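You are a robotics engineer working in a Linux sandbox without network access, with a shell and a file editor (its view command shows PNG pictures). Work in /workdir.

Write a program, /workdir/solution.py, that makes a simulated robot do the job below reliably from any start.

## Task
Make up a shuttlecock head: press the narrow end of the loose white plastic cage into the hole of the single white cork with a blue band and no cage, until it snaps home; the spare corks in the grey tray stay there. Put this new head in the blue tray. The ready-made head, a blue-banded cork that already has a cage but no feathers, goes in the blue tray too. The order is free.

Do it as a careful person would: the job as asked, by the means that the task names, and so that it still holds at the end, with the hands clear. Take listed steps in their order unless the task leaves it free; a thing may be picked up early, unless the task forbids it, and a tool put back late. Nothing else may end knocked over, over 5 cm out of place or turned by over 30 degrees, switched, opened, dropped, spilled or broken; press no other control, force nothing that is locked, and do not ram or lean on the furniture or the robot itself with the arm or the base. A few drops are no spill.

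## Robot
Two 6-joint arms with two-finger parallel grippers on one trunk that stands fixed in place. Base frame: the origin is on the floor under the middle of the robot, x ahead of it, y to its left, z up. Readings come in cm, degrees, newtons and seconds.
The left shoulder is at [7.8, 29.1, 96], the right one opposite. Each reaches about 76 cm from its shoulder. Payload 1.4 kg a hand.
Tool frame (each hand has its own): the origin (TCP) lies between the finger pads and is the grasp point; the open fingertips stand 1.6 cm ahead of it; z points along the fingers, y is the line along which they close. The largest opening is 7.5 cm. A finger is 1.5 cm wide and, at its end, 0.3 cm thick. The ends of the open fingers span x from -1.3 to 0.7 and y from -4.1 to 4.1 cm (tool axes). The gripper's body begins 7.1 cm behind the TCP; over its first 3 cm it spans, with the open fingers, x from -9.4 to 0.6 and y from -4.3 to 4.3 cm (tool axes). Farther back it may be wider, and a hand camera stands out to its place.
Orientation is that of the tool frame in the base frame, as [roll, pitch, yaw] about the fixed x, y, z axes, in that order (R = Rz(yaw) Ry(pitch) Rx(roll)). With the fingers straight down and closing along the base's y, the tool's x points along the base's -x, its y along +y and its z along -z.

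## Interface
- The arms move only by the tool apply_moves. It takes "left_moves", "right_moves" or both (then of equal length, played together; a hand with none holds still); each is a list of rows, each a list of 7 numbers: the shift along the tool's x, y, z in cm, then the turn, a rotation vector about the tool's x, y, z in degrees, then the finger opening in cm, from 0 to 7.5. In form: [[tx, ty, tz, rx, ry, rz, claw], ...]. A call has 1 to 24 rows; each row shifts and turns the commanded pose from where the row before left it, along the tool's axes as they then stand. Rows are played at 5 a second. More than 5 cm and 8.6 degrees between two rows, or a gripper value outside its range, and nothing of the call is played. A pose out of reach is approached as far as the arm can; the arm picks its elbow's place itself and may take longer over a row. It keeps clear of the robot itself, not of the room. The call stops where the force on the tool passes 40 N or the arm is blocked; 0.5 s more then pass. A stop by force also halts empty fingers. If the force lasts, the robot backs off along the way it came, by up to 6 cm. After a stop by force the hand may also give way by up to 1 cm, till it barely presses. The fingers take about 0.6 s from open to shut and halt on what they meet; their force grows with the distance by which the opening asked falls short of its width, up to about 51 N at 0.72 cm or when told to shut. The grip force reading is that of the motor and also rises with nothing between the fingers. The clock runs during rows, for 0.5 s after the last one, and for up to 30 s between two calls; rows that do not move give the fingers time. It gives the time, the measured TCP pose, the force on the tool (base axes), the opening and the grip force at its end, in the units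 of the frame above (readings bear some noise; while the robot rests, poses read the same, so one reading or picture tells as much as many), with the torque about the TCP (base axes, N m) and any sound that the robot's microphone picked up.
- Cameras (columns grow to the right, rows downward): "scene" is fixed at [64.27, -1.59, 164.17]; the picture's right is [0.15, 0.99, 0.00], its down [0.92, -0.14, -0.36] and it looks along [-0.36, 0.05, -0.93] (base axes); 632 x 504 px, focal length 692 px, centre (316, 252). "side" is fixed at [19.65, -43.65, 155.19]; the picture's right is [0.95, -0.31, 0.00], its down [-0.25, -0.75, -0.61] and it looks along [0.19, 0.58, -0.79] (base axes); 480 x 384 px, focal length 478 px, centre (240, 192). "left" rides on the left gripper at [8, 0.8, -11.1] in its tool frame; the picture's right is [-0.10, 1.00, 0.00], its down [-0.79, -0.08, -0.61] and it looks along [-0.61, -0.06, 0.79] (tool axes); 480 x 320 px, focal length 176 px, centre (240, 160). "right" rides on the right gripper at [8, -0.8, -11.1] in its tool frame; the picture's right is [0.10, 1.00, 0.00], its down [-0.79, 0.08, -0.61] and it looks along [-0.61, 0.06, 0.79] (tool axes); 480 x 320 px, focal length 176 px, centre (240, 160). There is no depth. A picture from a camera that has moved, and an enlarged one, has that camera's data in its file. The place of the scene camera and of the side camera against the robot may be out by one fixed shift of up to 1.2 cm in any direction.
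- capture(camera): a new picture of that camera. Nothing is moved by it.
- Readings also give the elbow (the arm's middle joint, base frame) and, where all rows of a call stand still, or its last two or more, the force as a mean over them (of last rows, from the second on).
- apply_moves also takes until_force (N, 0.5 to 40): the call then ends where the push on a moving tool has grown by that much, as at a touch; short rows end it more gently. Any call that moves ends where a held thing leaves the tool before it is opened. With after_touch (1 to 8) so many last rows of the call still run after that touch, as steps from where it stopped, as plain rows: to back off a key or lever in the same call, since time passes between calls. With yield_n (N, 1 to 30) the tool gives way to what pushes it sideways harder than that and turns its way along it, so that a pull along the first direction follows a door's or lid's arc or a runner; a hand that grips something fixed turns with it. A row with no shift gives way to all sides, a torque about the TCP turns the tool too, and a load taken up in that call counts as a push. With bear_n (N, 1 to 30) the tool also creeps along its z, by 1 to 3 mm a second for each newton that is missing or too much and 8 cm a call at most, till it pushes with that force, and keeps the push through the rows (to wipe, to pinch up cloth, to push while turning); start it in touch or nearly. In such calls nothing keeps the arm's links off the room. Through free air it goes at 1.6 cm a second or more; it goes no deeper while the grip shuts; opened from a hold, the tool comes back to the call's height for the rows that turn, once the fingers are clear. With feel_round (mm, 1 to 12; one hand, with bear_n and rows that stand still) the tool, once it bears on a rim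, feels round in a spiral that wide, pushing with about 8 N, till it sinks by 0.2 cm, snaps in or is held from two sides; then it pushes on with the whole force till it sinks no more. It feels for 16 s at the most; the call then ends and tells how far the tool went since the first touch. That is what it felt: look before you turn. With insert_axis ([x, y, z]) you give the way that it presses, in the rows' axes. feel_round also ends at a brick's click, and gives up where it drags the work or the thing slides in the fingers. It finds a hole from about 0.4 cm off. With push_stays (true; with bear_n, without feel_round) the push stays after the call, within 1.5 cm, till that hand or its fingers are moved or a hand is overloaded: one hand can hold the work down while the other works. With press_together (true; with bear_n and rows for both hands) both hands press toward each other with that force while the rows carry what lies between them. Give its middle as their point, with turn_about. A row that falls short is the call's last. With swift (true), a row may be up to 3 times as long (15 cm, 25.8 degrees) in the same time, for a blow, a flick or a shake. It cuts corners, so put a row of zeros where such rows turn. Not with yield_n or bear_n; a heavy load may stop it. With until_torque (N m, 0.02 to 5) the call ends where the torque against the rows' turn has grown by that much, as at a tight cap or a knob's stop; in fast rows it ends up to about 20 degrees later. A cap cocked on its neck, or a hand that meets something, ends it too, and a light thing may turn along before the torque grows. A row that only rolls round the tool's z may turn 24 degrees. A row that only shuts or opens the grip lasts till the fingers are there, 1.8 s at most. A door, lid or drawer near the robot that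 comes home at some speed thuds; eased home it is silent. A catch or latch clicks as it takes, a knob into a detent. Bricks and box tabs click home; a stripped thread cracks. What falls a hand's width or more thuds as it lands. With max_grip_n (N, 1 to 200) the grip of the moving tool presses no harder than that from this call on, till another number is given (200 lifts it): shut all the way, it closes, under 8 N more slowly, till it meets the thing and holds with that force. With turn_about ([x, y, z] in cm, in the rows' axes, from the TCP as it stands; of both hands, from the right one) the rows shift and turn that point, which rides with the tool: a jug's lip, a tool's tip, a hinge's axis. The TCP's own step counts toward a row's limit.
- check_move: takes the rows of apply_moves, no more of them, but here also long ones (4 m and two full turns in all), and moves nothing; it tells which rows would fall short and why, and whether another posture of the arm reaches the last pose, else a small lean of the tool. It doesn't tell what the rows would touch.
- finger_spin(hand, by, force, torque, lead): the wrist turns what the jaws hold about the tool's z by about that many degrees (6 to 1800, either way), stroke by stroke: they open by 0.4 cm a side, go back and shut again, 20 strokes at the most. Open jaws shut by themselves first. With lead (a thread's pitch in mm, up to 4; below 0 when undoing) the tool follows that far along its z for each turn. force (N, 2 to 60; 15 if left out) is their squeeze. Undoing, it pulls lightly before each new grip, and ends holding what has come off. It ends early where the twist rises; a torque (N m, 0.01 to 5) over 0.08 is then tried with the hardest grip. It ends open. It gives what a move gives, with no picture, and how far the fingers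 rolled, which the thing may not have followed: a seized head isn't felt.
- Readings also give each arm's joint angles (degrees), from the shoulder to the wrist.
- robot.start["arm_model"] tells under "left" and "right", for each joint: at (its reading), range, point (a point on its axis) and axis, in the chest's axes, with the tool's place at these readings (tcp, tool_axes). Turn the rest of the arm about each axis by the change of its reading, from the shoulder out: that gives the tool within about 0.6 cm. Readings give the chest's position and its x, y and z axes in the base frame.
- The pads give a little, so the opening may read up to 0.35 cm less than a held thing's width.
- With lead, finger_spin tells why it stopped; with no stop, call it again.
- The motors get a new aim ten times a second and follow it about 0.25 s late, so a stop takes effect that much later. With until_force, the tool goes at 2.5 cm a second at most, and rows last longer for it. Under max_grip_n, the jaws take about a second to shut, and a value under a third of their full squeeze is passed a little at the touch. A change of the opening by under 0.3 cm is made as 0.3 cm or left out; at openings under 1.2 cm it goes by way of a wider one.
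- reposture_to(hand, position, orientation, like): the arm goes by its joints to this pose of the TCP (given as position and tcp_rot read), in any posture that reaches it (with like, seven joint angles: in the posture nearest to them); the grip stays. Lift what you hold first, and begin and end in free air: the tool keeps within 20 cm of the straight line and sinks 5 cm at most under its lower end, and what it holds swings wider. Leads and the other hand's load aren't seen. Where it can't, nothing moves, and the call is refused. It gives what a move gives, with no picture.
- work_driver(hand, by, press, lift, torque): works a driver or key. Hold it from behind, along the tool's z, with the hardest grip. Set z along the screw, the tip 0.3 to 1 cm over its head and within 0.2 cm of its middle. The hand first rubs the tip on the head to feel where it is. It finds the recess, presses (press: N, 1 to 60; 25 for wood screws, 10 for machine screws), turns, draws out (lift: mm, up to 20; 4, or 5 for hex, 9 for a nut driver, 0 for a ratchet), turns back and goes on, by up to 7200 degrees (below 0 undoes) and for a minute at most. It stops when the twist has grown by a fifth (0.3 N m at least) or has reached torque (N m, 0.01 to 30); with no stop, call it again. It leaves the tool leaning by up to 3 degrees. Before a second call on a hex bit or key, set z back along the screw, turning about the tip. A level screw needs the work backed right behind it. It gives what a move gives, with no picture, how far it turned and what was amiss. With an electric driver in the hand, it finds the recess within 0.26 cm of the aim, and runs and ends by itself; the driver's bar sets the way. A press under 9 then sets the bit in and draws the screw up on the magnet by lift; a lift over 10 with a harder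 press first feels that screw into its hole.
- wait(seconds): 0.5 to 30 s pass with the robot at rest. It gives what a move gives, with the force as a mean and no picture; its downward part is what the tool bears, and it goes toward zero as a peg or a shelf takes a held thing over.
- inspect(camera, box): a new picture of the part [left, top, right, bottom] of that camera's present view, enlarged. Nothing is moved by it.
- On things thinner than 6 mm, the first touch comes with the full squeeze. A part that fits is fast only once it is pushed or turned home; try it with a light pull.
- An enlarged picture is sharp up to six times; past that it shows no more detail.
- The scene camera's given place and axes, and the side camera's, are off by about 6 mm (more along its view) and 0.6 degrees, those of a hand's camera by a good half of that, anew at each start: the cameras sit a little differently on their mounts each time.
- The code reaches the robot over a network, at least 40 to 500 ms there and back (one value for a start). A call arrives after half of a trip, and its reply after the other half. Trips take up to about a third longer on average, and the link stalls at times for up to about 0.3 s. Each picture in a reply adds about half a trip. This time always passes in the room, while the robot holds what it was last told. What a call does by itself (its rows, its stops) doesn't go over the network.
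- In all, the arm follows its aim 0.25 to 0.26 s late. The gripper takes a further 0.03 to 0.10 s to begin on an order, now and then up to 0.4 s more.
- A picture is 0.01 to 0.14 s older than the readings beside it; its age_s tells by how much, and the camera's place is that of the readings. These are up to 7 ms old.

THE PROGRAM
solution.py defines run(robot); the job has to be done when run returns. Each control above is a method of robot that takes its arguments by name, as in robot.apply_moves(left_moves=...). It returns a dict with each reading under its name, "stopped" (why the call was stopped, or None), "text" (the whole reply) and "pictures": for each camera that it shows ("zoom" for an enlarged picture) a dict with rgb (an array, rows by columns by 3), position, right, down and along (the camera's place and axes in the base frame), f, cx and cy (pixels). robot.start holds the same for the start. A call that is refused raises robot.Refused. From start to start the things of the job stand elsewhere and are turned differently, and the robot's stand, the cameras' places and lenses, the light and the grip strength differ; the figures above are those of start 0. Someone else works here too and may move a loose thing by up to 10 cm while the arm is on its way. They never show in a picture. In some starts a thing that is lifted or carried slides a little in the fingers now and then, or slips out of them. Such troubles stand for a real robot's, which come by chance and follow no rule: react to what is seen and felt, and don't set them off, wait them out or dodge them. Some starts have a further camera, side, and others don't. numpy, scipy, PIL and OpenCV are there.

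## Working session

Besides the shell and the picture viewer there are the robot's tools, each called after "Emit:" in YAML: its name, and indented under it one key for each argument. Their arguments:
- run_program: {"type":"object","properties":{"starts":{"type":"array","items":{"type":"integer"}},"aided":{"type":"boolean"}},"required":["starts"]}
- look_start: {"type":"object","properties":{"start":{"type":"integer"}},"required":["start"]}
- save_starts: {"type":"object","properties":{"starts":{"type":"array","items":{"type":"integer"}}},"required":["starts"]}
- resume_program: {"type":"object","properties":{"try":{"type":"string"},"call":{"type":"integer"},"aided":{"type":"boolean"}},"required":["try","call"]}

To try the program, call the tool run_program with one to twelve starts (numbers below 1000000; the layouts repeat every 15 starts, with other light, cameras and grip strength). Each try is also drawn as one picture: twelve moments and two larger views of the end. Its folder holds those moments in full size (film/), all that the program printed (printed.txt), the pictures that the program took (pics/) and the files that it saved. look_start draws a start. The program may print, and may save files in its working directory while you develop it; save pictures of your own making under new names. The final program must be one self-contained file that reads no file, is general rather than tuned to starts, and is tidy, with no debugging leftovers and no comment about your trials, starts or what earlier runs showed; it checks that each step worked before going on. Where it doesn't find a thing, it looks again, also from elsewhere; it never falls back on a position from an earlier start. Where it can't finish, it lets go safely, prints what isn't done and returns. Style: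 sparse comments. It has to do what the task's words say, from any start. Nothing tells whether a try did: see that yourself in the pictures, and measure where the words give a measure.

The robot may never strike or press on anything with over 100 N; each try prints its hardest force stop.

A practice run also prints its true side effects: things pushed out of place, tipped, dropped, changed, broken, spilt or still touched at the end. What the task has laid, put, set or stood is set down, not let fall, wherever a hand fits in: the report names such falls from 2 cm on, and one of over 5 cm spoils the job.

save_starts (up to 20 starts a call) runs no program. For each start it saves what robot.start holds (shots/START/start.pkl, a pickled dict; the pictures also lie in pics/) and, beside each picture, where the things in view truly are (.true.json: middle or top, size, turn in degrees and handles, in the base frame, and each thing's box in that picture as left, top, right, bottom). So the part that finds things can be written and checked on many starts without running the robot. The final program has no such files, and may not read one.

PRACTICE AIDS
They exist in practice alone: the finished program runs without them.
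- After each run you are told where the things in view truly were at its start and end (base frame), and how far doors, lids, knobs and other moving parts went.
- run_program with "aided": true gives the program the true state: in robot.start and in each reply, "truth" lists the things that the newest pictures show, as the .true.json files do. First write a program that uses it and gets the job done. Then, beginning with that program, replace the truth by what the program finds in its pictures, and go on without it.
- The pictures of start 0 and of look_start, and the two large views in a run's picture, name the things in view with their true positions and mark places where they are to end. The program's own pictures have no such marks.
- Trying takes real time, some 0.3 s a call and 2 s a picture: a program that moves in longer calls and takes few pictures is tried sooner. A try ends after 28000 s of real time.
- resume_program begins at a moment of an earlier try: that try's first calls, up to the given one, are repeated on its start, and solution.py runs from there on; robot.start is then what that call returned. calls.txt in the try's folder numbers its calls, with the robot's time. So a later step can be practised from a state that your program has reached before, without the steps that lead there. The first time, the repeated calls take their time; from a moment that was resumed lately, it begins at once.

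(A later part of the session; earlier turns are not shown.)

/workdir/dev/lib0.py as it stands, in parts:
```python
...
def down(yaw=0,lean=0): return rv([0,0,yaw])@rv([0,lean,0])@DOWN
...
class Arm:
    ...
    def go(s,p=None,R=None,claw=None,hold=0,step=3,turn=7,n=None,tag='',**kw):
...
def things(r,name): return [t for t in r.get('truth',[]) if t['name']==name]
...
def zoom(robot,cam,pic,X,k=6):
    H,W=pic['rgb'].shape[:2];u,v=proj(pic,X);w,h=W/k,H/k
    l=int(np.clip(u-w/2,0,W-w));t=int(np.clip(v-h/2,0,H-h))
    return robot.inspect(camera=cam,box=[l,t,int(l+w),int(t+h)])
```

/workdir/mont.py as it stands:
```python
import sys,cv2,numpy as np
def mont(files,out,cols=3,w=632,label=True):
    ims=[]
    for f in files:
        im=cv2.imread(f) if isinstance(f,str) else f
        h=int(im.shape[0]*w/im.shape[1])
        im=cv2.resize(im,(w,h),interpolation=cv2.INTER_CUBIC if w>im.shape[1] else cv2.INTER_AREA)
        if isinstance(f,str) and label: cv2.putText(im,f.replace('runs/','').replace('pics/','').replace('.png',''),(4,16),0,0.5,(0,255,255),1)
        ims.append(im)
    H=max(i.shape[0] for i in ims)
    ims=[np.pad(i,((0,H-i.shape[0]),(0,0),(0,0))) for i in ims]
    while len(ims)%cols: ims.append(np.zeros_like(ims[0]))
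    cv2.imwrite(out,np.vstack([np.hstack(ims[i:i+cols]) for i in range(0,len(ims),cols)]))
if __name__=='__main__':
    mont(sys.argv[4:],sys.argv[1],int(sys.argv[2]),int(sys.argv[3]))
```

```bash
cd /workdir; sed -e 's/\["left joints.*//' runs/003_start3/printed.txt | cut -c1-170; ls runs/003_start3 runs/003_start3/pics; python3 mont.py v/a.png 3 640 $(ls runs/003_start3/pics/*.png | grep -v 000_)
```

```text
[1.2] left still cmd[30.87 12.38 97.74] err[0.01 0.01 0.  ] rot[0. 0. 0.] F[0.2 0.1 0.4] M[0.02, 0.01, 0.02] open 7.5 G 0.1 stop None 
time: 1.2
left_position: [30.88, 12.39, 97.74]
left_tcp_rot: [-179.3, 0.0, 179.9]
left_contact_force: [0.2, 0.1, 0.4]
left_mean force: [-0.17, -0.01, 0.01]
left_moment: [0.02, 0.01, 0.02]
left_opening: 7.5
left_grasp_force: 0.1
left_joint angles: [30.7, 14.9, 0.0, 88.3, 76.4, 89.4, 30.7]
left_elbow: [13.6, 25.5, 121.52]
right_position: [30.06, -14.09, 97.66]
right_tcp_rot: [179.6, -0.2, -179.8]
right_contact_force: [-0.9, 0.3, 0.1]
right_mean force: [-0.01, -0.15, -0.04]
right_moment: [-0.02, -0.01, 0.01]
right_opening: 7.5
right_grasp_force: 0.0
right_joint angles: [29.0, 11.8, 0.0, 92.3, 75.8, 89.6, 28.8]
right_elbow: [12.51, -26.4, 121.81]
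left joints allow a turn about the tool's z of: [160.0, -90.0]
chest position: [-0.0, 0.01, 95.99]
chest axes: [[1.0, 0.0, 0.0], [0.0, 1.0, 0.0], [0.0, 0.0, 1.0]]
dict_keys(['stopped', 'text', 'time', 'left_position', 'left_tcp_rot', 'left_contact_force', 'left_mean force', 'left_moment', 'left_opening', 'left_grasp_force', 'left_j
[3.2] left above cmd[45. 15. 91.] err[-0.2  -0.18  0.41] rot[-0.4 -0.5 -0.1] F[-10.7   2.4  -2.1] M[-0.04, -0.1, 0.08] open 7.5 G 0.1 stop None 
[4.1] left zero cmd[45. 15. 91.] err[-0.13 -0.21  0.4 ] rot[-0.4 -0.5 -0.1] F[-6.5  1.3 -1.2] M[-0.02, -0.01, 0.04] open 7.5 G 0.0 stop None 
[5.0] left zero cmd[45. 15. 91.] err[-0.13 -0.21  0.4 ] rot[-0.4 -0.5 -0.1] F[-6.   1.3 -0.9] M[-0.04, -0.03, 0.03] open 7.5 G 0.0 stop None 
[6.1] left lower cmd[45. 15. 85.] err[ 0.09 -0.29  0.74] rot[-0.5 -0.8 -0.1] F[-1.6 -0.9  2.5] M[0.01, 0.04, 0.02] open 7.5 G 0.1 stop None 
[7.6] left x cmd[45.1 15.  85. ] err[-0.06 -0.26  0.59] rot[-0.5 -0.5 -0.1] F[-2.3  0.4  1.2] M[0.01, 0.04, 0.02] open 7.5 G 0.1 stop None 
[8.5] left x cmd[45.2 15.  85. ] err[-0.21 -0.2   0.38] rot[-0.3 -0.2 -0.1] F[-5.1  1.8 -0.1] M[-0.06, 0.01, 0.04] open 7.5 G 0.1 stop None 
[9.4] left x cmd[45.3 15.  85. ] err[-0.24 -0.13  0.29] rot[-0.3 -0.2 -0. ] F[-6.7  1.7  0.1] M[-0.02, 0.0, 0.05] open 7.5 G 0.0 stop None 
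[10.3] left x cmd[45.4 15.  85. ] err[-0.26 -0.17  0.34] rot[-0.4 -0.3 -0. ] F[-5.7  0.7  0. ] M[-0.01, -0.01, 0.03] open 7.5 G 0.1 stop None 
[11.2] left x cmd[45.5 15.  85. ] err[-0.15 -0.22  0.24] rot[-0.4 -0.4 -0. ] F[-6.   2.1 -0.3] M[-0.03, -0.02, 0.07] open 7.5 G 0.0 stop None 
[12.1] left x cmd[45.4 15.  85. ] err[-0.03 -0.24  0.25] rot[-0.4 -0.4 -0. ] F[-3.3  0.5  0.5] M[-0.01, -0.03, 0.04] open 7.5 G 0.1 stop None 
[13.0] left x cmd[45.3 15.  85. ] err[ 0.06 -0.26  0.27] rot[-0.4 -0.4 -0.1] F[ 1.7 -0.7  0.3] M[-0.04, 0.01, 0.02] open 7.5 G 0.0 stop None 
[13.9] left x cmd[45.2 15.  85. ] err[ 0.18 -0.22  0.26] rot[-0.4 -0.4 -0.1] F[ 0.9 -0.5 -0.4] M[-0.01, 0.0, 0.01] open 7.5 G 0.1 stop None 
[14.8] left x cmd[45.1 15.  85. ] err[-0.02 -0.1  -0.09] rot[-0.2  0.2 -0.1] F[ 4.2 -2.   0.6] M[0.0, 0.04, 0.0] open 7.5 G 0.1 stop None 
[15.7] left x cmd[45. 15. 85.] err[ 0.03 -0.09 -0.1 ] rot[-0.2  0.3 -0.1] F[ 4.5 -2.4  1.3] M[-0.02, 0.02, 0.01] open 7.5 G 0.0 stop None 
[16.6] left x cmd[44.9 15.  85. ] err[-0.15 -0.04 -0.39] rot[ 0.   0.7 -0.1] F[ 5.5 -2.3 -0.1] M[-0.02, 0.04, 0.02] open 7.5 G 0.0 stop None 
[17.6] left x cmd[44.8 15.  85. ] err[-0.22  0.02 -0.52] rot[ 0.1  0.9 -0.1] F[ 5.7 -2.8  0.2] M[-0.03, 0.05, 0.01] open 7.5 G 0.0 stop None 
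[18.5] left x cmd[44.7 15.  85. ] err[-0.12  0.02 -0.52] rot[ 0.1  0.9 -0.1] F[ 4.8 -1.9  0.4] M[0.03, 0.05, 0.02] open 7.5 G 0.1 stop None 
[19.4] left x cmd[45. 15. 85.] err[-0.41  0.05 -0.46] rot[ 0.1  1.  -0.1] F[-0.3  0.2 -1.2] M[-0.02, 0.02, -0.02] open 7.5 G 0.1 stop None 
[20.3] left x cmd[45.3 15.  85. ] err[-0.06 -0.12  0.14] rot[-0.3 -0.2 -0.1] F[-4.6  1.3 -2.1] M[-0.03, -0.02, 0.03] open 7.5 G 0.1 stop None 
[21.2] left x cmd[45.6 15.  85. ] err[-0.1  -0.22  0.21] rot[-0.4 -0.4 -0.1] F[-10.    2.4  -0.5] M[-0.07, -0.01, 0.01] open 7.5 G 0.0 stop None 
[22.1] left y cmd[45.6 15.1 85. ] err[-0.03 -0.3   0.38] rot[-0.4 -0.5 -0.1] F[-5.4  2.1 -0.4] M[-0.01, 0.0, 0.04] open 7.5 G 0.1 stop None 
[23.0] left y cmd[45.6 15.2 85. ] err[ 0.08 -0.16  0.39] rot[-0.4 -0.6 -0. ] F[-2.  -0.3  1.2] M[-0.01, -0.01, 0.05] open 7.5 G 0.0 stop None 
[23.9] left y cmd[45.6 15.3 85. ] err[ 0.09 -0.26  0.38] rot[-0.4 -0.6 -0. ] F[-0.7 -0.9  1.1] M[-0.02, 0.0, 0.02] open 7.5 G 0.2 stop None 
[24.9] left y cmd[45.6 15.4 85. ] err[ 0.01 -0.23  0.28] rot[-0.3 -0.4 -0. ] F[ 1.  -1.9  0.7] M[-0.05, 0.03, 0.04] open 7.5 G 0.0 stop None 
[25.8] left y cmd[45.6 15.5 85. ] err[ 0.   -0.34  0.27] rot[-0.3 -0.4 -0. ] F[ 1.6 -2.3  1.9] M[-0.02, 0.01, 0.02] open 7.5 G 0.0 stop None 
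[26.7] left y cmd[45.6 15.4 85. ] err[ 0.   -0.24  0.27] rot[-0.3 -0.4 -0. ] F[ 1.  -0.3  1.1] M[0.0, 0.05, 0.05] open 7.5 G 0.1 stop None 
[27.6] left y cmd[45.6 15.3 85. ] err[-0.04 -0.16  0.24] rot[-0.3 -0.3 -0. ] F[ 0.6 -1.   1.2] M[-0.02, 0.03, -0.01] open 7.5 G 0.1 stop None 
[28.5] left y cmd[45.6 15.2 85. ] err[-0.07 -0.11  0.27] rot[-0.3 -0.3 -0.1] F[ 0.5 -0.1  1.7] M[-0.01, 0.04, 0.01] open 7.5 G 0.1 stop None 
[29.4] left y cmd[45.6 15.1 85. ] err[-0.08 -0.01  0.25] rot[-0.3 -0.2 -0.1] F[-3.3  1.3  0.7] M[-0.01, 0.04, 0.0] open 7.5 G 0.1 stop None 
[30.3] left y cmd[45.6 15.  85. ] err[-0.09  0.04  0.24] rot[-0.3 -0.2 -0.2] F[-3.6  1.6  0.3] M[-0.02, -0.01, 0.0] open 7.5 G 0.0 stop None 
[31.2] left y cmd[45.6 14.9 85. ] err[-0.13  0.05  0.21] rot[-0.3 -0.2 -0.2] F[-8.9  3.3 -1.1] M[-0.02, -0.04, -0.04] open 7.5 G 0.1 stop None 
[32.1] left y cmd[45.6 14.8 85. ] err[0.   0.1  0.26] rot[-0.4 -0.4 -0.2] F[-5.   2.3 -1.3] M[-0.02, 0.03, -0.03] open 7.5 G 0.1 stop None 
[33.0] left y cmd[45.6 14.7 85. ] err[0.   0.16 0.26] rot[-0.4 -0.4 -0.1] F[-2.4  1.   0.2] M[-0.04, -0.01, -0.06] open 7.5 G 0.1 stop None 
[33.9] left y cmd[45.6 15.  85. ] err[0.08 0.06 0.28] rot[-0.4 -0.5  0.1] F[ 2.6 -1.2  1. ] M[-0.03, 0.08, 0.04] open 7.5 G 0.0 stop None 
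[34.8] left y cmd[45.6 15.3 85. ] err[ 0.06 -0.23  0.28] rot[-0.4 -0.4  0.1] F[ 1.4 -0.2  0.9] M[-0.03, 0.04, 0.0] open 7.5 G 0.0 stop None 
[35.7] left y cmd[45.6 15.6 85. ] err[-0.15 -0.29  0.04] rot[-0.2  0.1  0. ] F[ 2.  -1.3  0.3] M[-0.05, 0.05, 0.07] open 7.5 G 0.1 stop None 
[36.6] left z cmd[45.6 15.6 85.1] err[-0.12 -0.18 -0.08] rot[-0.2  0.1  0. ] F[ 2.4 -2.6  1.6] M[-0.03, 0.03, 0.06] open 7.5 G 0.0 stop None 
[37.5] left z cmd[45.6 15.6 85.2] err[-0.16 -0.18 -0.17] rot[-0.1  0.2  0. ] F[-0.9 -0.6 -0.5] M[-0.03, -0.01, 0.09] open 7.5 G 0.1 stop None 
[38.5] left z cmd[45.6 15.6 85.3] err[-0.16 -0.15 -0.25] rot[-0.1  0.2  0. ] F[ 2.  -2.  -0.3] M[-0.05, -0.02, 0.01] open 7.5 G 0.0 stop None 
[39.4] left z cmd[45.6 15.6 85.4] err[-0.16 -0.15 -0.36] rot[-0.1  0.2  0. ] F[ 1.1 -0.6  0. ] M[-0.08, 0.01, 0.04] open 7.5 G 0.1 stop None 
[40.3] left z cmd[45.6 15.6 85.5] err[-0.18 -0.15 -0.33] rot[-0.1  0.3  0. ] F[ 0.8 -0.4 -1.3] M[-0.06, 0.01, 0.03] open 7.5 G 0.1 stop None 
[41.2] left z cmd[45.6 15.6 85.4] err[-0.17 -0.15 -0.24] rot[-0.1  0.3  0. ] F[-1.7 -0.5 -0.4] M[0.0, 0.0, 0.03] open 7.5 G 0.1 stop None 
[42.1] left z cmd[45.6 15.6 85.3] err[-0.14 -0.2  -0.17] rot[-0.1  0.2 -0.1] F[-2.5 -0.4  0.3] M[-0.05, 0.01, 0.02] open 7.5 G 0.0 stop None 
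[43.0] left z cmd[45.6 15.6 85.2] err[-0.09 -0.18 -0.03] rot[-0.2  0.1  0. ] F[ 1.2 -1.1  0.6] M[0.0, 0.03, -0.01] open 7.5 G 0.1 stop None 
[43.9] left z cmd[45.6 15.6 85.1] err[-0.09 -0.18  0.07] rot[-0.2  0.1  0. ] F[ 1.3 -1.   0.9] M[0.02, 0.0, 0.02] open 7.5 G 0.1 stop None 
[44.8] left z cmd[45.6 15.6 85. ] err[-0.05 -0.2   0.12] rot[-0.2 -0.   0. ] F[ 4.  -1.7  0.4] M[0.0, 0.07, 0.02] open 7.5 G 0.0 stop None 
[45.7] left z cmd[45.6 15.6 84.9] err[-0.05 -0.21  0.17] rot[-0.2 -0.   0. ] F[-0.1 -0.1  0.6] M[-0.01, 0.04, 0.0] open 7.5 G 0.1 stop None 
[46.6] left z cmd[45.6 15.6 84.8] err[ 0.   -0.24  0.25] rot[-0.3 -0.2 -0. ] F[-1.  -1.1  0.9] M[0.0, 0.04, 0.01] open 7.5 G 0.0 stop None 
[47.5] left z cmd[45.6 15.6 84.7] err[ 0.08 -0.26  0.31] rot[-0.3 -0.3 -0. ] F[ 0.7 -0.7  0.3] M[-0.01, 0.01, 0.03] open 7.5 G 0.0 stop None 
[48.4] left z cmd[45.6 15.6 85. ] err[ 0.03 -0.29  0.04] rot[-0.3 -0.2 -0.1] F[ 0.5 -0.3 -0.6] M[-0.01, -0.02, 0.0] open 7.5 G 0.0 stop None 
[49.3] left z cmd[45.6 15.6 85.3] err[-0.11 -0.2  -0.24] rot[-0.2  0.1 -0.1] F[-0.1  0.4 -0.5] M[-0.03, -0.03, 0.04] open 7.5 G 0.0 stop None 
[50.2] left z cmd[45.6 15.6 85.6] err[-0.24 -0.19 -0.35] rot[-0.1  0.4 -0.1] F[ 1.6 -1.4 -1.3] M[-0.04, -0.03, 0.01] open 7.5 G 0.0 stop None 
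[51.3] left lower cmd[45. 15. 82.] err[ 0.53 -0.1   0.78] rot[-0.6  -1.   -0.01] F[ 1.8 -0.2  2.6] M[-0.03, 0.03, -0.06] open 7.5 G 0.0 stop None 
runs/003_start3:
calls.txt
film
film.png
log.pkl
pics
printed.txt
solution.py

runs/003_start3/pics:
000_left.json
000_left.png
000_right.json
000_right.png
000_scene.json
000_scene.png
000_side.json
000_side.png
007_left.json
007_left.png
008_zoom.json
008_zoom.png
066_left.json
066_left.png
067_zoom.json
067_zoom.png
068_side.json
068_side.png
069_zoom.json
069_zoom.png
```

View /workdir/v/a.png

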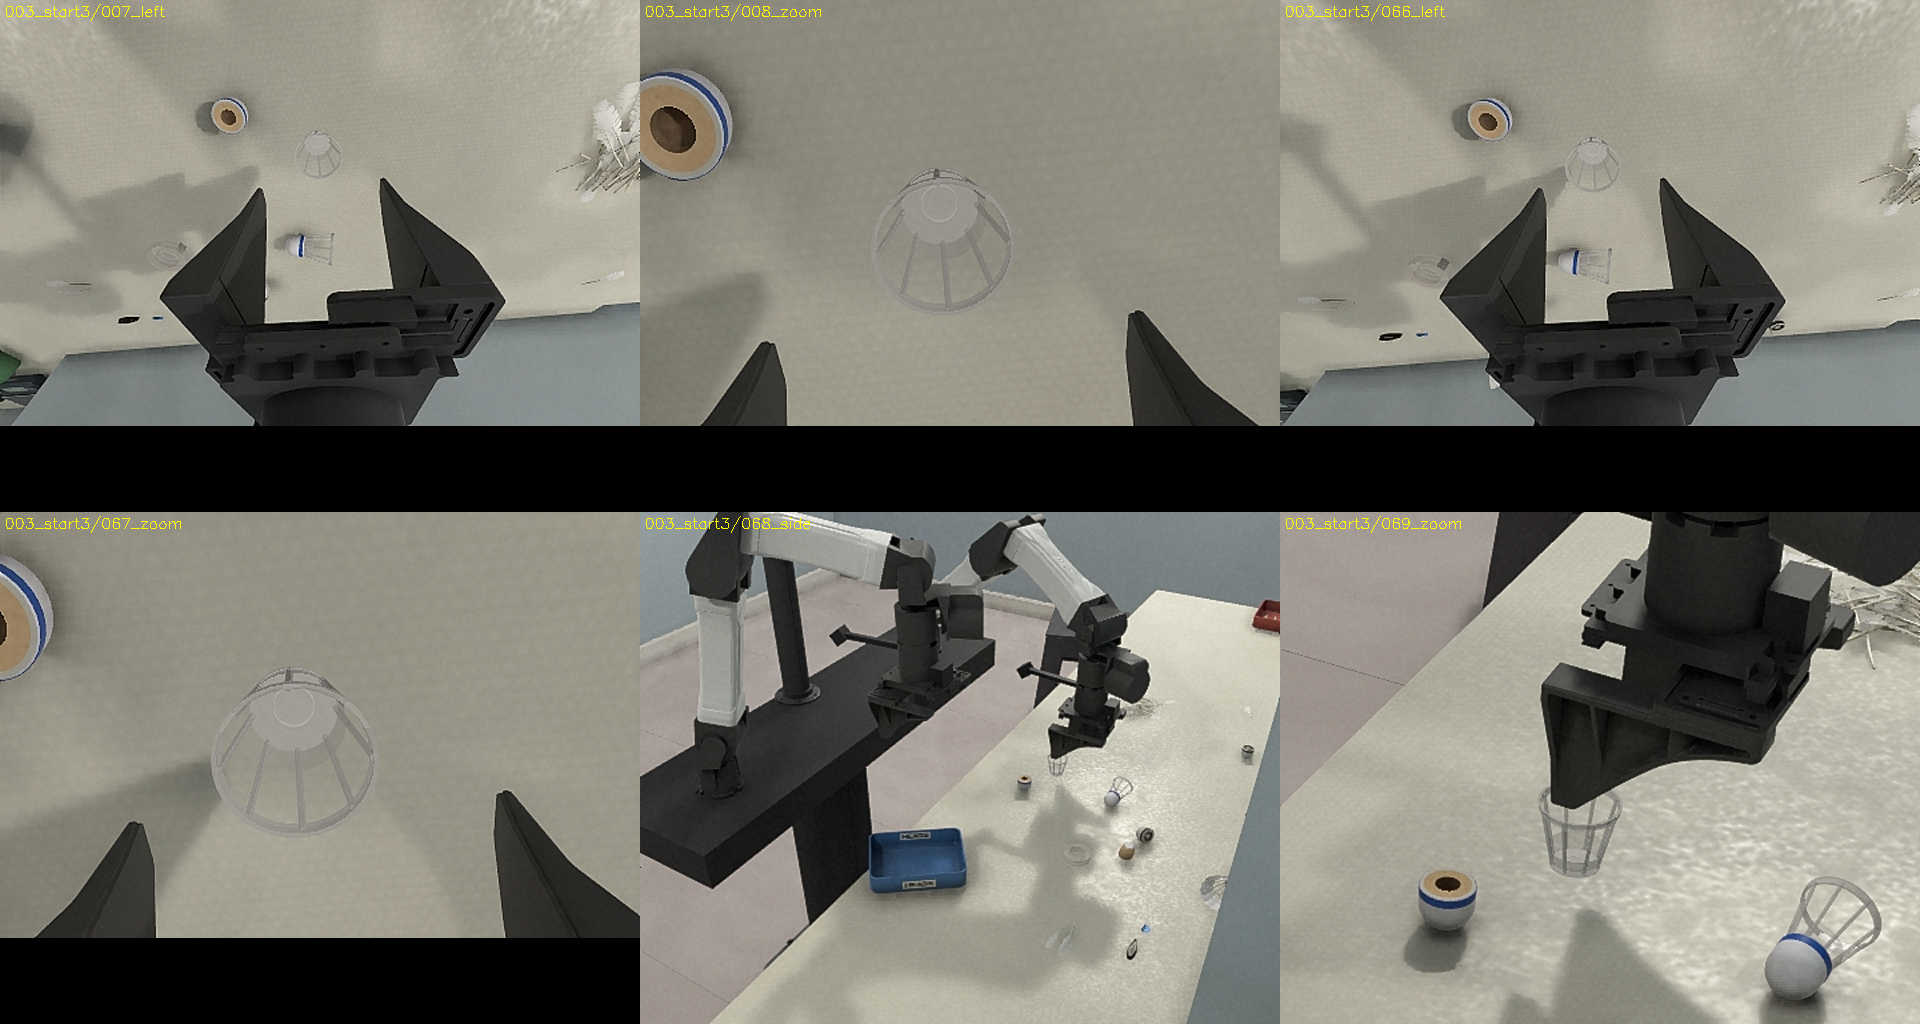

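```bash
cd /workdir; cat > t1.py <<'E'
import cv2,numpy as np
from mont import mont
def chroma(f,s=1.0):
    im=cv2.imread(f).astype(np.float32);im=cv2.GaussianBlur(im,(0,0),s)
    L=np.log(im+8)
    c=L[...,0]-(0.25*L[...,2]+0.75*L[...,1])
    c=c-np.median(c)
    return cv2.cvtColor(np.clip(100+c*900,0,255).astype(np.uint8),cv2.COLOR_GRAY2BGR)
fs=['runs/003_start3/pics/067_zoom.png','runs/002_start3/pics/002_zoom.png','runs/002_start3/pics/005_zoom.png','runs/003_start3/pics/066_left.png','shots/5/pics/000_scene.png','shots/4/pics/000_scene.png']
mont([chroma(f,.8) for f in fs],'v/a.png',3,632)
mont([f'shots/{s}/pics/000_side.png' for s in (1,2,4,5,6,8,11,14)],'v/b.png',4,480)
E
python3 t1.py
```

```text
(no output)
```

View /workdir/v/a.png

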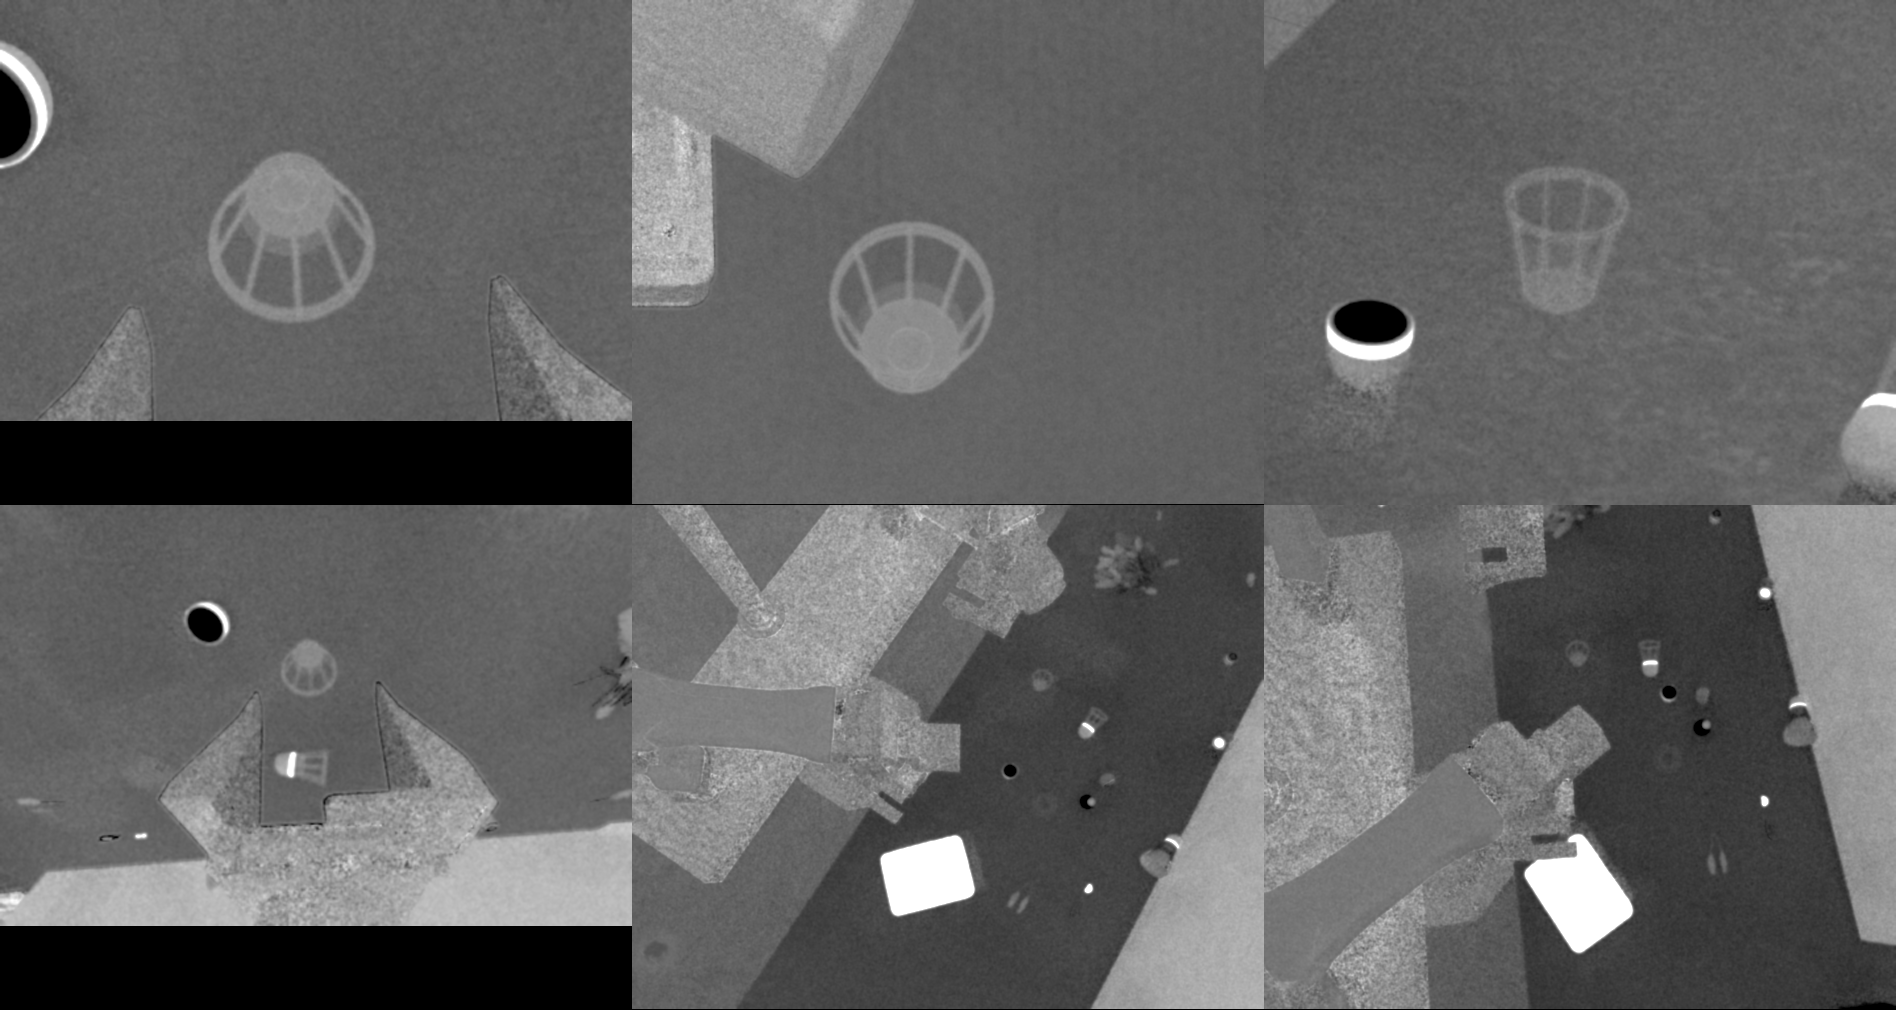

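View /workdir/v/b.png

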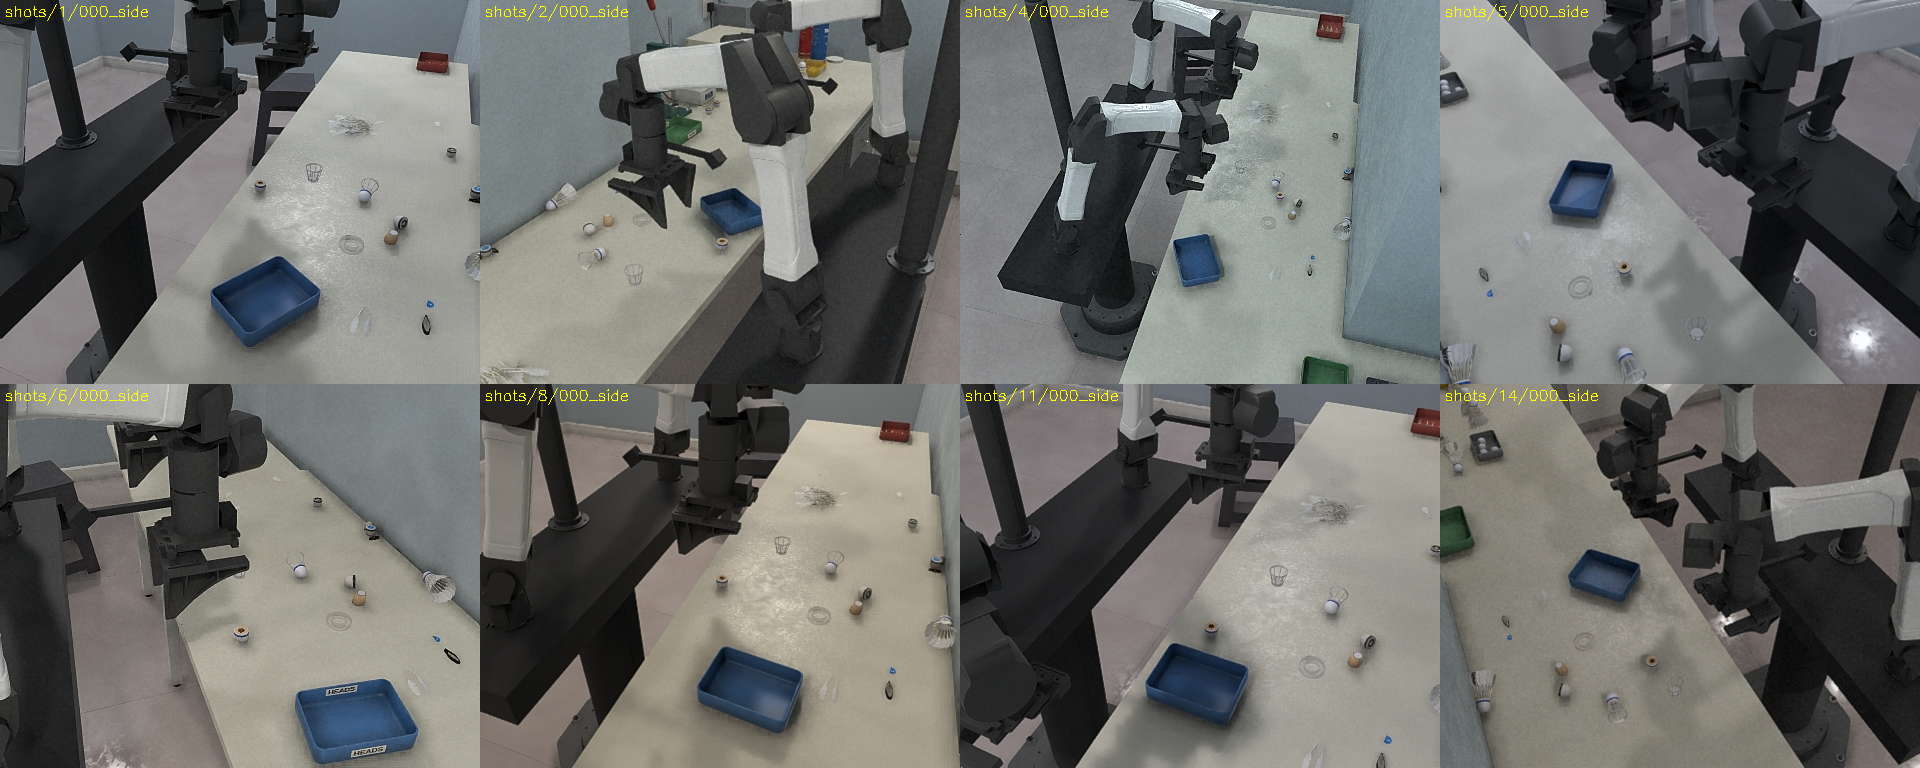

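```bash
cd /workdir; sed -i 's/ {extra} {list(r.get(.pictures.,{}))}/ {[e for e in extra if "joints allow" not in e]}/' dev/lib0.py; sed -i "s/{\[e for e in extra if \"joints allow\" not in e\]}/{[e for e in extra if 'joints allow' not in e]}/" dev/lib0.py; cat > dev/e2.py <<'E'
def run(robot):
    s=robot.start
    L=Arm(robot,'left');Rr=Arm(robot,'right')
    cage=[t for t in things(s,'stalk frame') if t['tilt']<20][0];c=np.array(cage['centre'])
    cork=np.array(things(s,'blue-banded cork')[0]['centre'])
    head=np.array(things(s,'head cork')[0]['centre'])
    D=[]
    def shots(A,ks):
        pic=robot.capture(camera=A.side)['pictures'][A.side]
        zs=[zoom(robot,A.side,pic,X,k)['pictures']['zoom'] if k else None for X,k in zip((c,cork,head+[0,1.5,0]),ks)]
        D.append(dict(side=A.side,r={k:v for k,v in A.r.items() if k!='pictures'},pic=pic,zs=zs))
    Rr.go([30,-30,98])
    for off,yaw,lean in [([0,0,12],0,0),([0,0,6],0,0),([0,0,7],-50,0),([0,0,7],40,0),([-2,0,6],0,-25),([-4,0,4],0,-50)]:
        L.go(c+off+[0,0,1],down(yaw,lean),hold=1)
        shots(L,(4,4,4))
    L.go(c+[0,0,10],down(0,0))
    for X,yaw in ((cork,0),(cork,-45),(head,0),(head,-45)):
        L.go(X+[0,0,7],down(yaw,0),hold=1)
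        shots(L,(4,4,4))
    L.go(L.pc+[0,0,8]);L.go([30,32,98],down(0))
    for X,yaw,h in ((cork,0,10),(cork,45,7),(c,45,8),(head,45,8)):
        Rr.go(X+[0,0,h],down(yaw,0),hold=1)
        shots(Rr,(4,4,4))
    pickle.dump(dict(D=D,truth=s['truth'],start={k:v for k,v in s.items() if k!='pictures'}),open('data.pkl','wb'))
E
cat dev/lib0.py dev/e2.py > solution.py
```

```text
(no output)
```

Emit:
run_program:
  starts: [3,10]
  aided: true

```text
start 3: the program ran to its end; ended at 54 s after 74 calls; force stops 0; side effects: none; picture: runs/004_start3/film.png
truly, at the start (base frame, cm): blue-banded cork middle [41.6, 8.1, 76.1], turned 46.0 degrees; heads tray middle [36.7, -20.3, 76.7], turned 37.0 degrees; head cork middle [57.3, 11.1, 76.3], turned 84.0 degrees; stalk frame middle [45.0, 15.0, 77.0], turned -90.0 degrees; stalk frame middle [57.6, 13.7, 76.6], turned 84.0 degrees; clear tape roll middle [57.7, -5.2, 75.7], turned -90.0 degrees; feather middle [46.7, 43.0, 76.1], turned -140.0 degrees; feather middle [47.7, 43.1, 76.2], turned -145.0 degrees; feather middle [61.9, -22.0, 75.2], turned -98.0 degrees; feather middle [46.0, 43.3, 75.2], turned -170.0 degrees; feather middle [46.2, 45.0, 75.2], turned -172.0 degrees; feather middle [63.5, -21.7, 75.3], turned -85.0 degrees; black-banded cork middle [65.4, 5.1, 76.2], turned -31.0 degrees; feather middle [50.0, 43.8, 75.9], turned 173.0 degrees; cork band middle [66.1, 4.6, 76.4], turned -31.0 degrees; feather middle [44.1, 47.5, 76.1], turned -122.0 degrees
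truly, at the end (base frame, cm): blue-banded cork middle [41.6, 8.1, 76.1], turned 46.0 degrees; heads tray middle [36.7, -20.3, 76.7], turned 37.0 degrees; head cork middle [57.3, 11.1, 76.3], turned 84.0 degrees; stalk frame middle [45.0, 15.0, 77.0], turned -90.0 degrees; stalk frame middle [57.6, 13.7, 76.6], turned 84.0 degrees; clear tape roll middle [57.7, -5.2, 75.7], turned -90.0 degrees; feather middle [44.1, 47.5, 76.1], turned -122.0 degrees; feather middle [46.7, 43.0, 76.1], turned -140.0 degrees; feather middle [46.0, 43.3, 75.2], turned -170.0 degrees; feather middle [46.2, 45.0, 75.2], turned -172.0 degrees; feather middle [46.9, 46.4, 76.8], turned 175.0 degrees; feather middle [44.7, 47.7, 75.3], turned -168.0 degrees; feather middle [47.7, 43.1, 76.2], turned -145.0 degrees; feather middle [47.3, 45.5, 76.2], turned 126.0 degrees; feather middle [47.7, 44.9, 76.0], turned 165.0 degrees; feather middle [44.4, 49.6, 75.2], turned -174.0 degrees
]
[21.0] left  cmd[41. 15. 82.] err[-0.12  0.02 -0.51] rot[-0.06  0.9  -0.08] F[ 2.4 -0.1  0.5] M[-0.03, 0.08, -0.07] open 7.5 G 0.0 stop None []
[24.5] left  cmd[45. 15. 87.] err[0.07 0.09 0.2 ] rot[ 0.1 -0.7  0. ] F[-5.8  1.5 -0.8] M[0.06, -0.06, 0.04] open 7.5 G 0.0 stop None []
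[26.1] left  cmd[41.6  8.1 83.1] err[ 0.45 -0.03  0.67] rot[-0.3 -1.2 -0.1] F[0.7 0.5 1.2] M[0.05, 0.04, -0.02] open 7.5 G 0.1 stop None []
[29.7] left  cmd[41.6  8.1 83.1] err[0.17 0.14 0.08] rot[ 0.07 -0.21  0.5 ] F[-1.2  1.7  0.2] M[0.05, -0.01, 0.01] open 7.5 G 0.0 stop None []
[32.3] left  cmd[57.3 11.1 83.3] err[-6.52 -2.   -0.12] rot[ -0.59  -3.47 -22.49] F[-3.9  1.1 -0.7] M[-0.14, -0.32, -0.04] open 7.5 G 0.0 stop None ['left hand out of reach, approached as far as the arm can: row 4 (row 4: joint 4 at its end (1 is at the shoulder); short by 0.9 cm and 2.0 degrees)']
[35.8] left  cmd[57.3 11.1 83.3] err[-7.85 -1.12 -0.85] rot[  0.35   0.73 -20.9 ] F[10.3 -4.8 -0.2] M[0.01, 0.05, 0.02] open 7.5 G 0.1 stop None []
[38.1] left  cmd[57.3 11.1 91.3] err[-6.43 -1.87 -4.37] rot[ -1.05  -4.   -21.52] F[ 6.  -3.3 -1.9] M[-0.13, -0.35, -0.03] open 7.5 G 0.0 stop None ['left hand out of reach, approached as far as the arm can: row 2 (row 2: joint 4 at its end (1 is at the shoulder); short by 1.0 cm and 0.0 degrees)']
[41.2] left  cmd[30. 32. 98.] err[ 2.01  7.25 -4.17] rot[  0.38  -0.17 -21.7 ] F[ 2.7  0.8 -0.1] M[0.06, -0.05, 0.07] open 7.5 G 0.0 stop None []
[44.5] right  cmd[41.6  8.1 86.1] err[-1.39 -4.44  1.53] rot[ 0.5 -0.1  0.4] F[3.6 3.3 1.3] M[0.04, 0.08, 0.05] open 7.5 G 0.1 stop None ['right hand out of reach, approached as far as the arm can: row 13 (row 13: joint 4 at its end (1 is at the shoulder); short by 2.0 cm and 0.0 degrees)']
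[48.1] right  cmd[41.6  8.1 83.1] err[-1.28 -4.73  1.63] rot[ 0.56 -0.43 -0.8 ] F[-1.7 -2.3  0.8] M[0.02, -0.02, -0.03] open 7.5 G 0.0 stop None []
[50.3] right  cmd[45. 15. 85.] err[ -4.72 -11.52  -0.73] rot[ 0.42 -0.28 -0.2 ] F[ 1.8  1.1 -0.4] M[-0.03, -0.04, -0.02] open 7.5 G 0.1 stop None ['right hand out of reach, approached as far as the arm can: row 1 (row 1: joint 4 at its end (1 is at the shoulder); short by 2.5 cm and 0.0 degrees)']
[52.4] right  cmd[57.3 11.1 84.3] err[-16.74  -7.63   0.51] rot[ 1.06 -0.92 -0.1 ] F[-4.5 -3.2  1.9] M[0.04, -0.07, -0.07] open 7.5 G 0.0 stop None ['right hand out of reach, approached as far as the arm can: row 1 (row 1: joint 4 at its end (1 is at the shoulder); short by 2.3 cm and 0.0 degrees)']

start 10: the program ran to its end; ended at 42 s after 74 calls; force stops 0; side effects: none; picture: runs/004_start10/film.png
truly, at the start (base frame, cm): blue-banded cork middle [46.5, 14.4, 76.1], turned 74.0 degrees; heads tray middle [37.9, -13.5, 76.7], turned 116.0 degrees; head cork middle [57.3, 16.1, 76.3], turned 84.0 degrees; stalk frame middle [45.0, 20.0, 77.0], turned -90.0 degrees; clear tape roll middle [57.7, -0.1, 75.7], turned -90.0 degrees; feather middle [61.9, -17.0, 75.2], turned -98.0 degrees; stalk frame middle [57.6, 18.7, 76.6], turned 84.0 degrees; feather middle [63.5, -16.7, 75.3], turned -85.0 degrees; bare cork middle [64.4, 4.6, 76.3], turned -90.0 degrees; feather middle [46.6, 48.0, 76.1], turned -140.0 degrees; feather middle [47.6, 48.1, 76.2], turned -145.0 degrees; feather middle [45.9, 48.3, 75.2], turned -170.0 degrees
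truly, at the end (base frame, cm): blue-banded cork middle [46.5, 14.4, 76.1], turned 74.0 degrees; heads tray middle [37.9, -13.5, 76.7], turned 116.0 degrees; head cork middle [57.3, 16.1, 76.3], turned 84.0 degrees; clear tape roll middle [57.7, -0.1, 75.7], turned -90.0 degrees; stalk frame middle [45.0, 20.0, 77.0], turned -90.0 degrees; feather middle [46.6, 48.0, 76.1], turned -140.0 degrees; feather middle [45.9, 48.3, 75.2], turned -170.0 degrees; feather middle [44.0, 52.5, 76.1], turned -122.0 degrees; feather middle [47.6, 48.1, 76.2], turned -145.0 degrees; feather middle [46.2, 50.0, 75.2], turned -172.0 degrees; feather middle [45.3, 51.6, 75.3], turned -170.0 degrees; feather middle [46.9, 51.4, 76.8], turned 175.0 degrees; feather middle [44.7, 52.7, 75.3], turned -168.0 degrees; feather middle [47.7, 49.9, 76.0], turned 165.0 degrees; feather middle [47.3, 50.5, 76.2], turned 126.0 degrees; bare cork middle [64.4, 4.6, 76.3], turned -90.0 degrees
  cmd[41. 20. 82.] err[-0.06 -0.06 -0.29] rot[-0.26  0.9   0.1 ] F[ 2.3 -0.4 -0.4] M[-0.02, 0.06, -0.03] open 7.49 G 0.0 stop None []
[20.0] left  cmd[45. 20. 87.] err[-0.09 -0.02  0.22] rot[0.3 0.  0.1] F[-8.5  2.1 -1.4] M[0.03, -0.07, 0.03] open 7.49 G 0.1 stop None []
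[21.4] left  cmd[46.5 14.4 83.1] err[-0.2   0.17  0.22] rot[ 0.3  0.2 -0.1] F[-5.7  2.6 -0.9] M[0.04, 0.02, -0.04] open 7.49 G 0.0 stop None []
[24.2] left  cmd[46.5 14.4 83.1] err[-0.1   0.1  -0.28] rot[0.07 0.35 0.4 ] F[-5.7  2.4 -0.5] M[0.03, -0.02, 0.05] open 7.49 G 0.0 stop None []
[26.1] left  cmd[57.3 16.1 83.3] err[-5.27 -1.03  0.8 ] rot[ -0.21  -1.5  -23.2 ] F[-0.6  0.2  1.7] M[0.04, 0.04, -0.05] open 7.49 G 0.1 stop None ['left hand out of reach, approached as far as the arm can: row 4 (row 4: joint 4 at its end (1 is at the shoulder); short by 0.9 cm and 3.0 degrees)']
[28.7] left  cmd[57.3 16.1 83.3] err[-5.69 -0.69 -0.86] rot[  0.05   0.64 -21.9 ] F[ 2.2 -1.6 -0.9] M[-0.09, 0.0, 0.03] open 7.49 G 0.1 stop None []
[30.4] left  cmd[57.3 16.1 91.3] err[-5.99 -0.49 -3.59] rot[ -0.     0.73 -22.1 ] F[ 9.  -3.7 -0.4] M[-0.01, 0.02, 0.05] open 7.49 G 0.0 stop None ['left hand out of reach, approached as far as the arm can: row 3 (row 3: joint 4 at its end (1 is at the shoulder); short by 2.7 cm and 0.0 degrees)']
[33.2] left  cmd[30. 32. 98.] err[ 2.56  8.44 -3.27] rot[  0.14  -0.34 -22.4 ] F[6.4 1.7 1.1] M[-0.01, -0.01, 0.06] open 7.49 G 0.0 stop None []
[36.2] right  cmd[46.5 14.4 86.1] err[ -5.36 -13.94   4.05] rot[0.8 0.1 0.3] F[-10.   -8.9  -1.7] M[0.07, -0.01, 0.06] open 7.49 G 0.1 stop None ['right hand out of reach, approached as far as the arm can: row 12 (row 12: joint 4 at its end (1 is at the shoulder); short by 0.9 cm and 0.0 degrees)']
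[38.8] right  cmd[46.5 14.4 83.1] err[ -5.25 -13.94   3.37] rot[ 0.28  0.28 -0.4 ] F[4.8 3.  0. ] M[-0.03, 0.03, -0.04] open 7.49 G 0.0 stop None []
[40.1] right  cmd[45. 20. 85.] err[ -3.96 -18.53   2.78] rot[ 1.13 -0.71  0.1 ] F[-0.6 -1.  -0.6] M[0.02, -0.01, 0.04] open 7.49 G 0.1 stop None ['right hand out of reach, approached as far as the arm can: row 1 (row 1: joint 4 at its end (1 is at the shoulder); short by 0.9 cm and 0.0 degrees)']
[41.3] right  cmd[57.3 16.1 84.3] err[-15.94 -14.83   3.08] rot[ 0.99 -0.56  0.1 ] F[-3.6 -1.8  0.1] M[0.03, -0.01, 0.01] open 7.49 G 0.1 stop None ['right hand out of reach, approached as far as the arm can: row 1 (row 1: joint 4 at its end (1 is at the shoulder); short by 1.8 cm and 0.0 degrees)']
```

```bash
cd /workdir; ls runs; python3 -c "
import pickle
from mont import mont
D=pickle.load(open('runs/004_start3/data.pkl','rb'))['D']
ims=[D[i]['zs'][j][ 'rgb'][:,:,::-1].copy() for i,j in [(1,0),(4,0),(5,0),(6,1),(5,1),(8,2),(9,2),(5,2),(13,2)]]
mont(ims,'v/a.png',3,640)
"
```

```text
002_start3
003_start3
004_start10
004_start3
```

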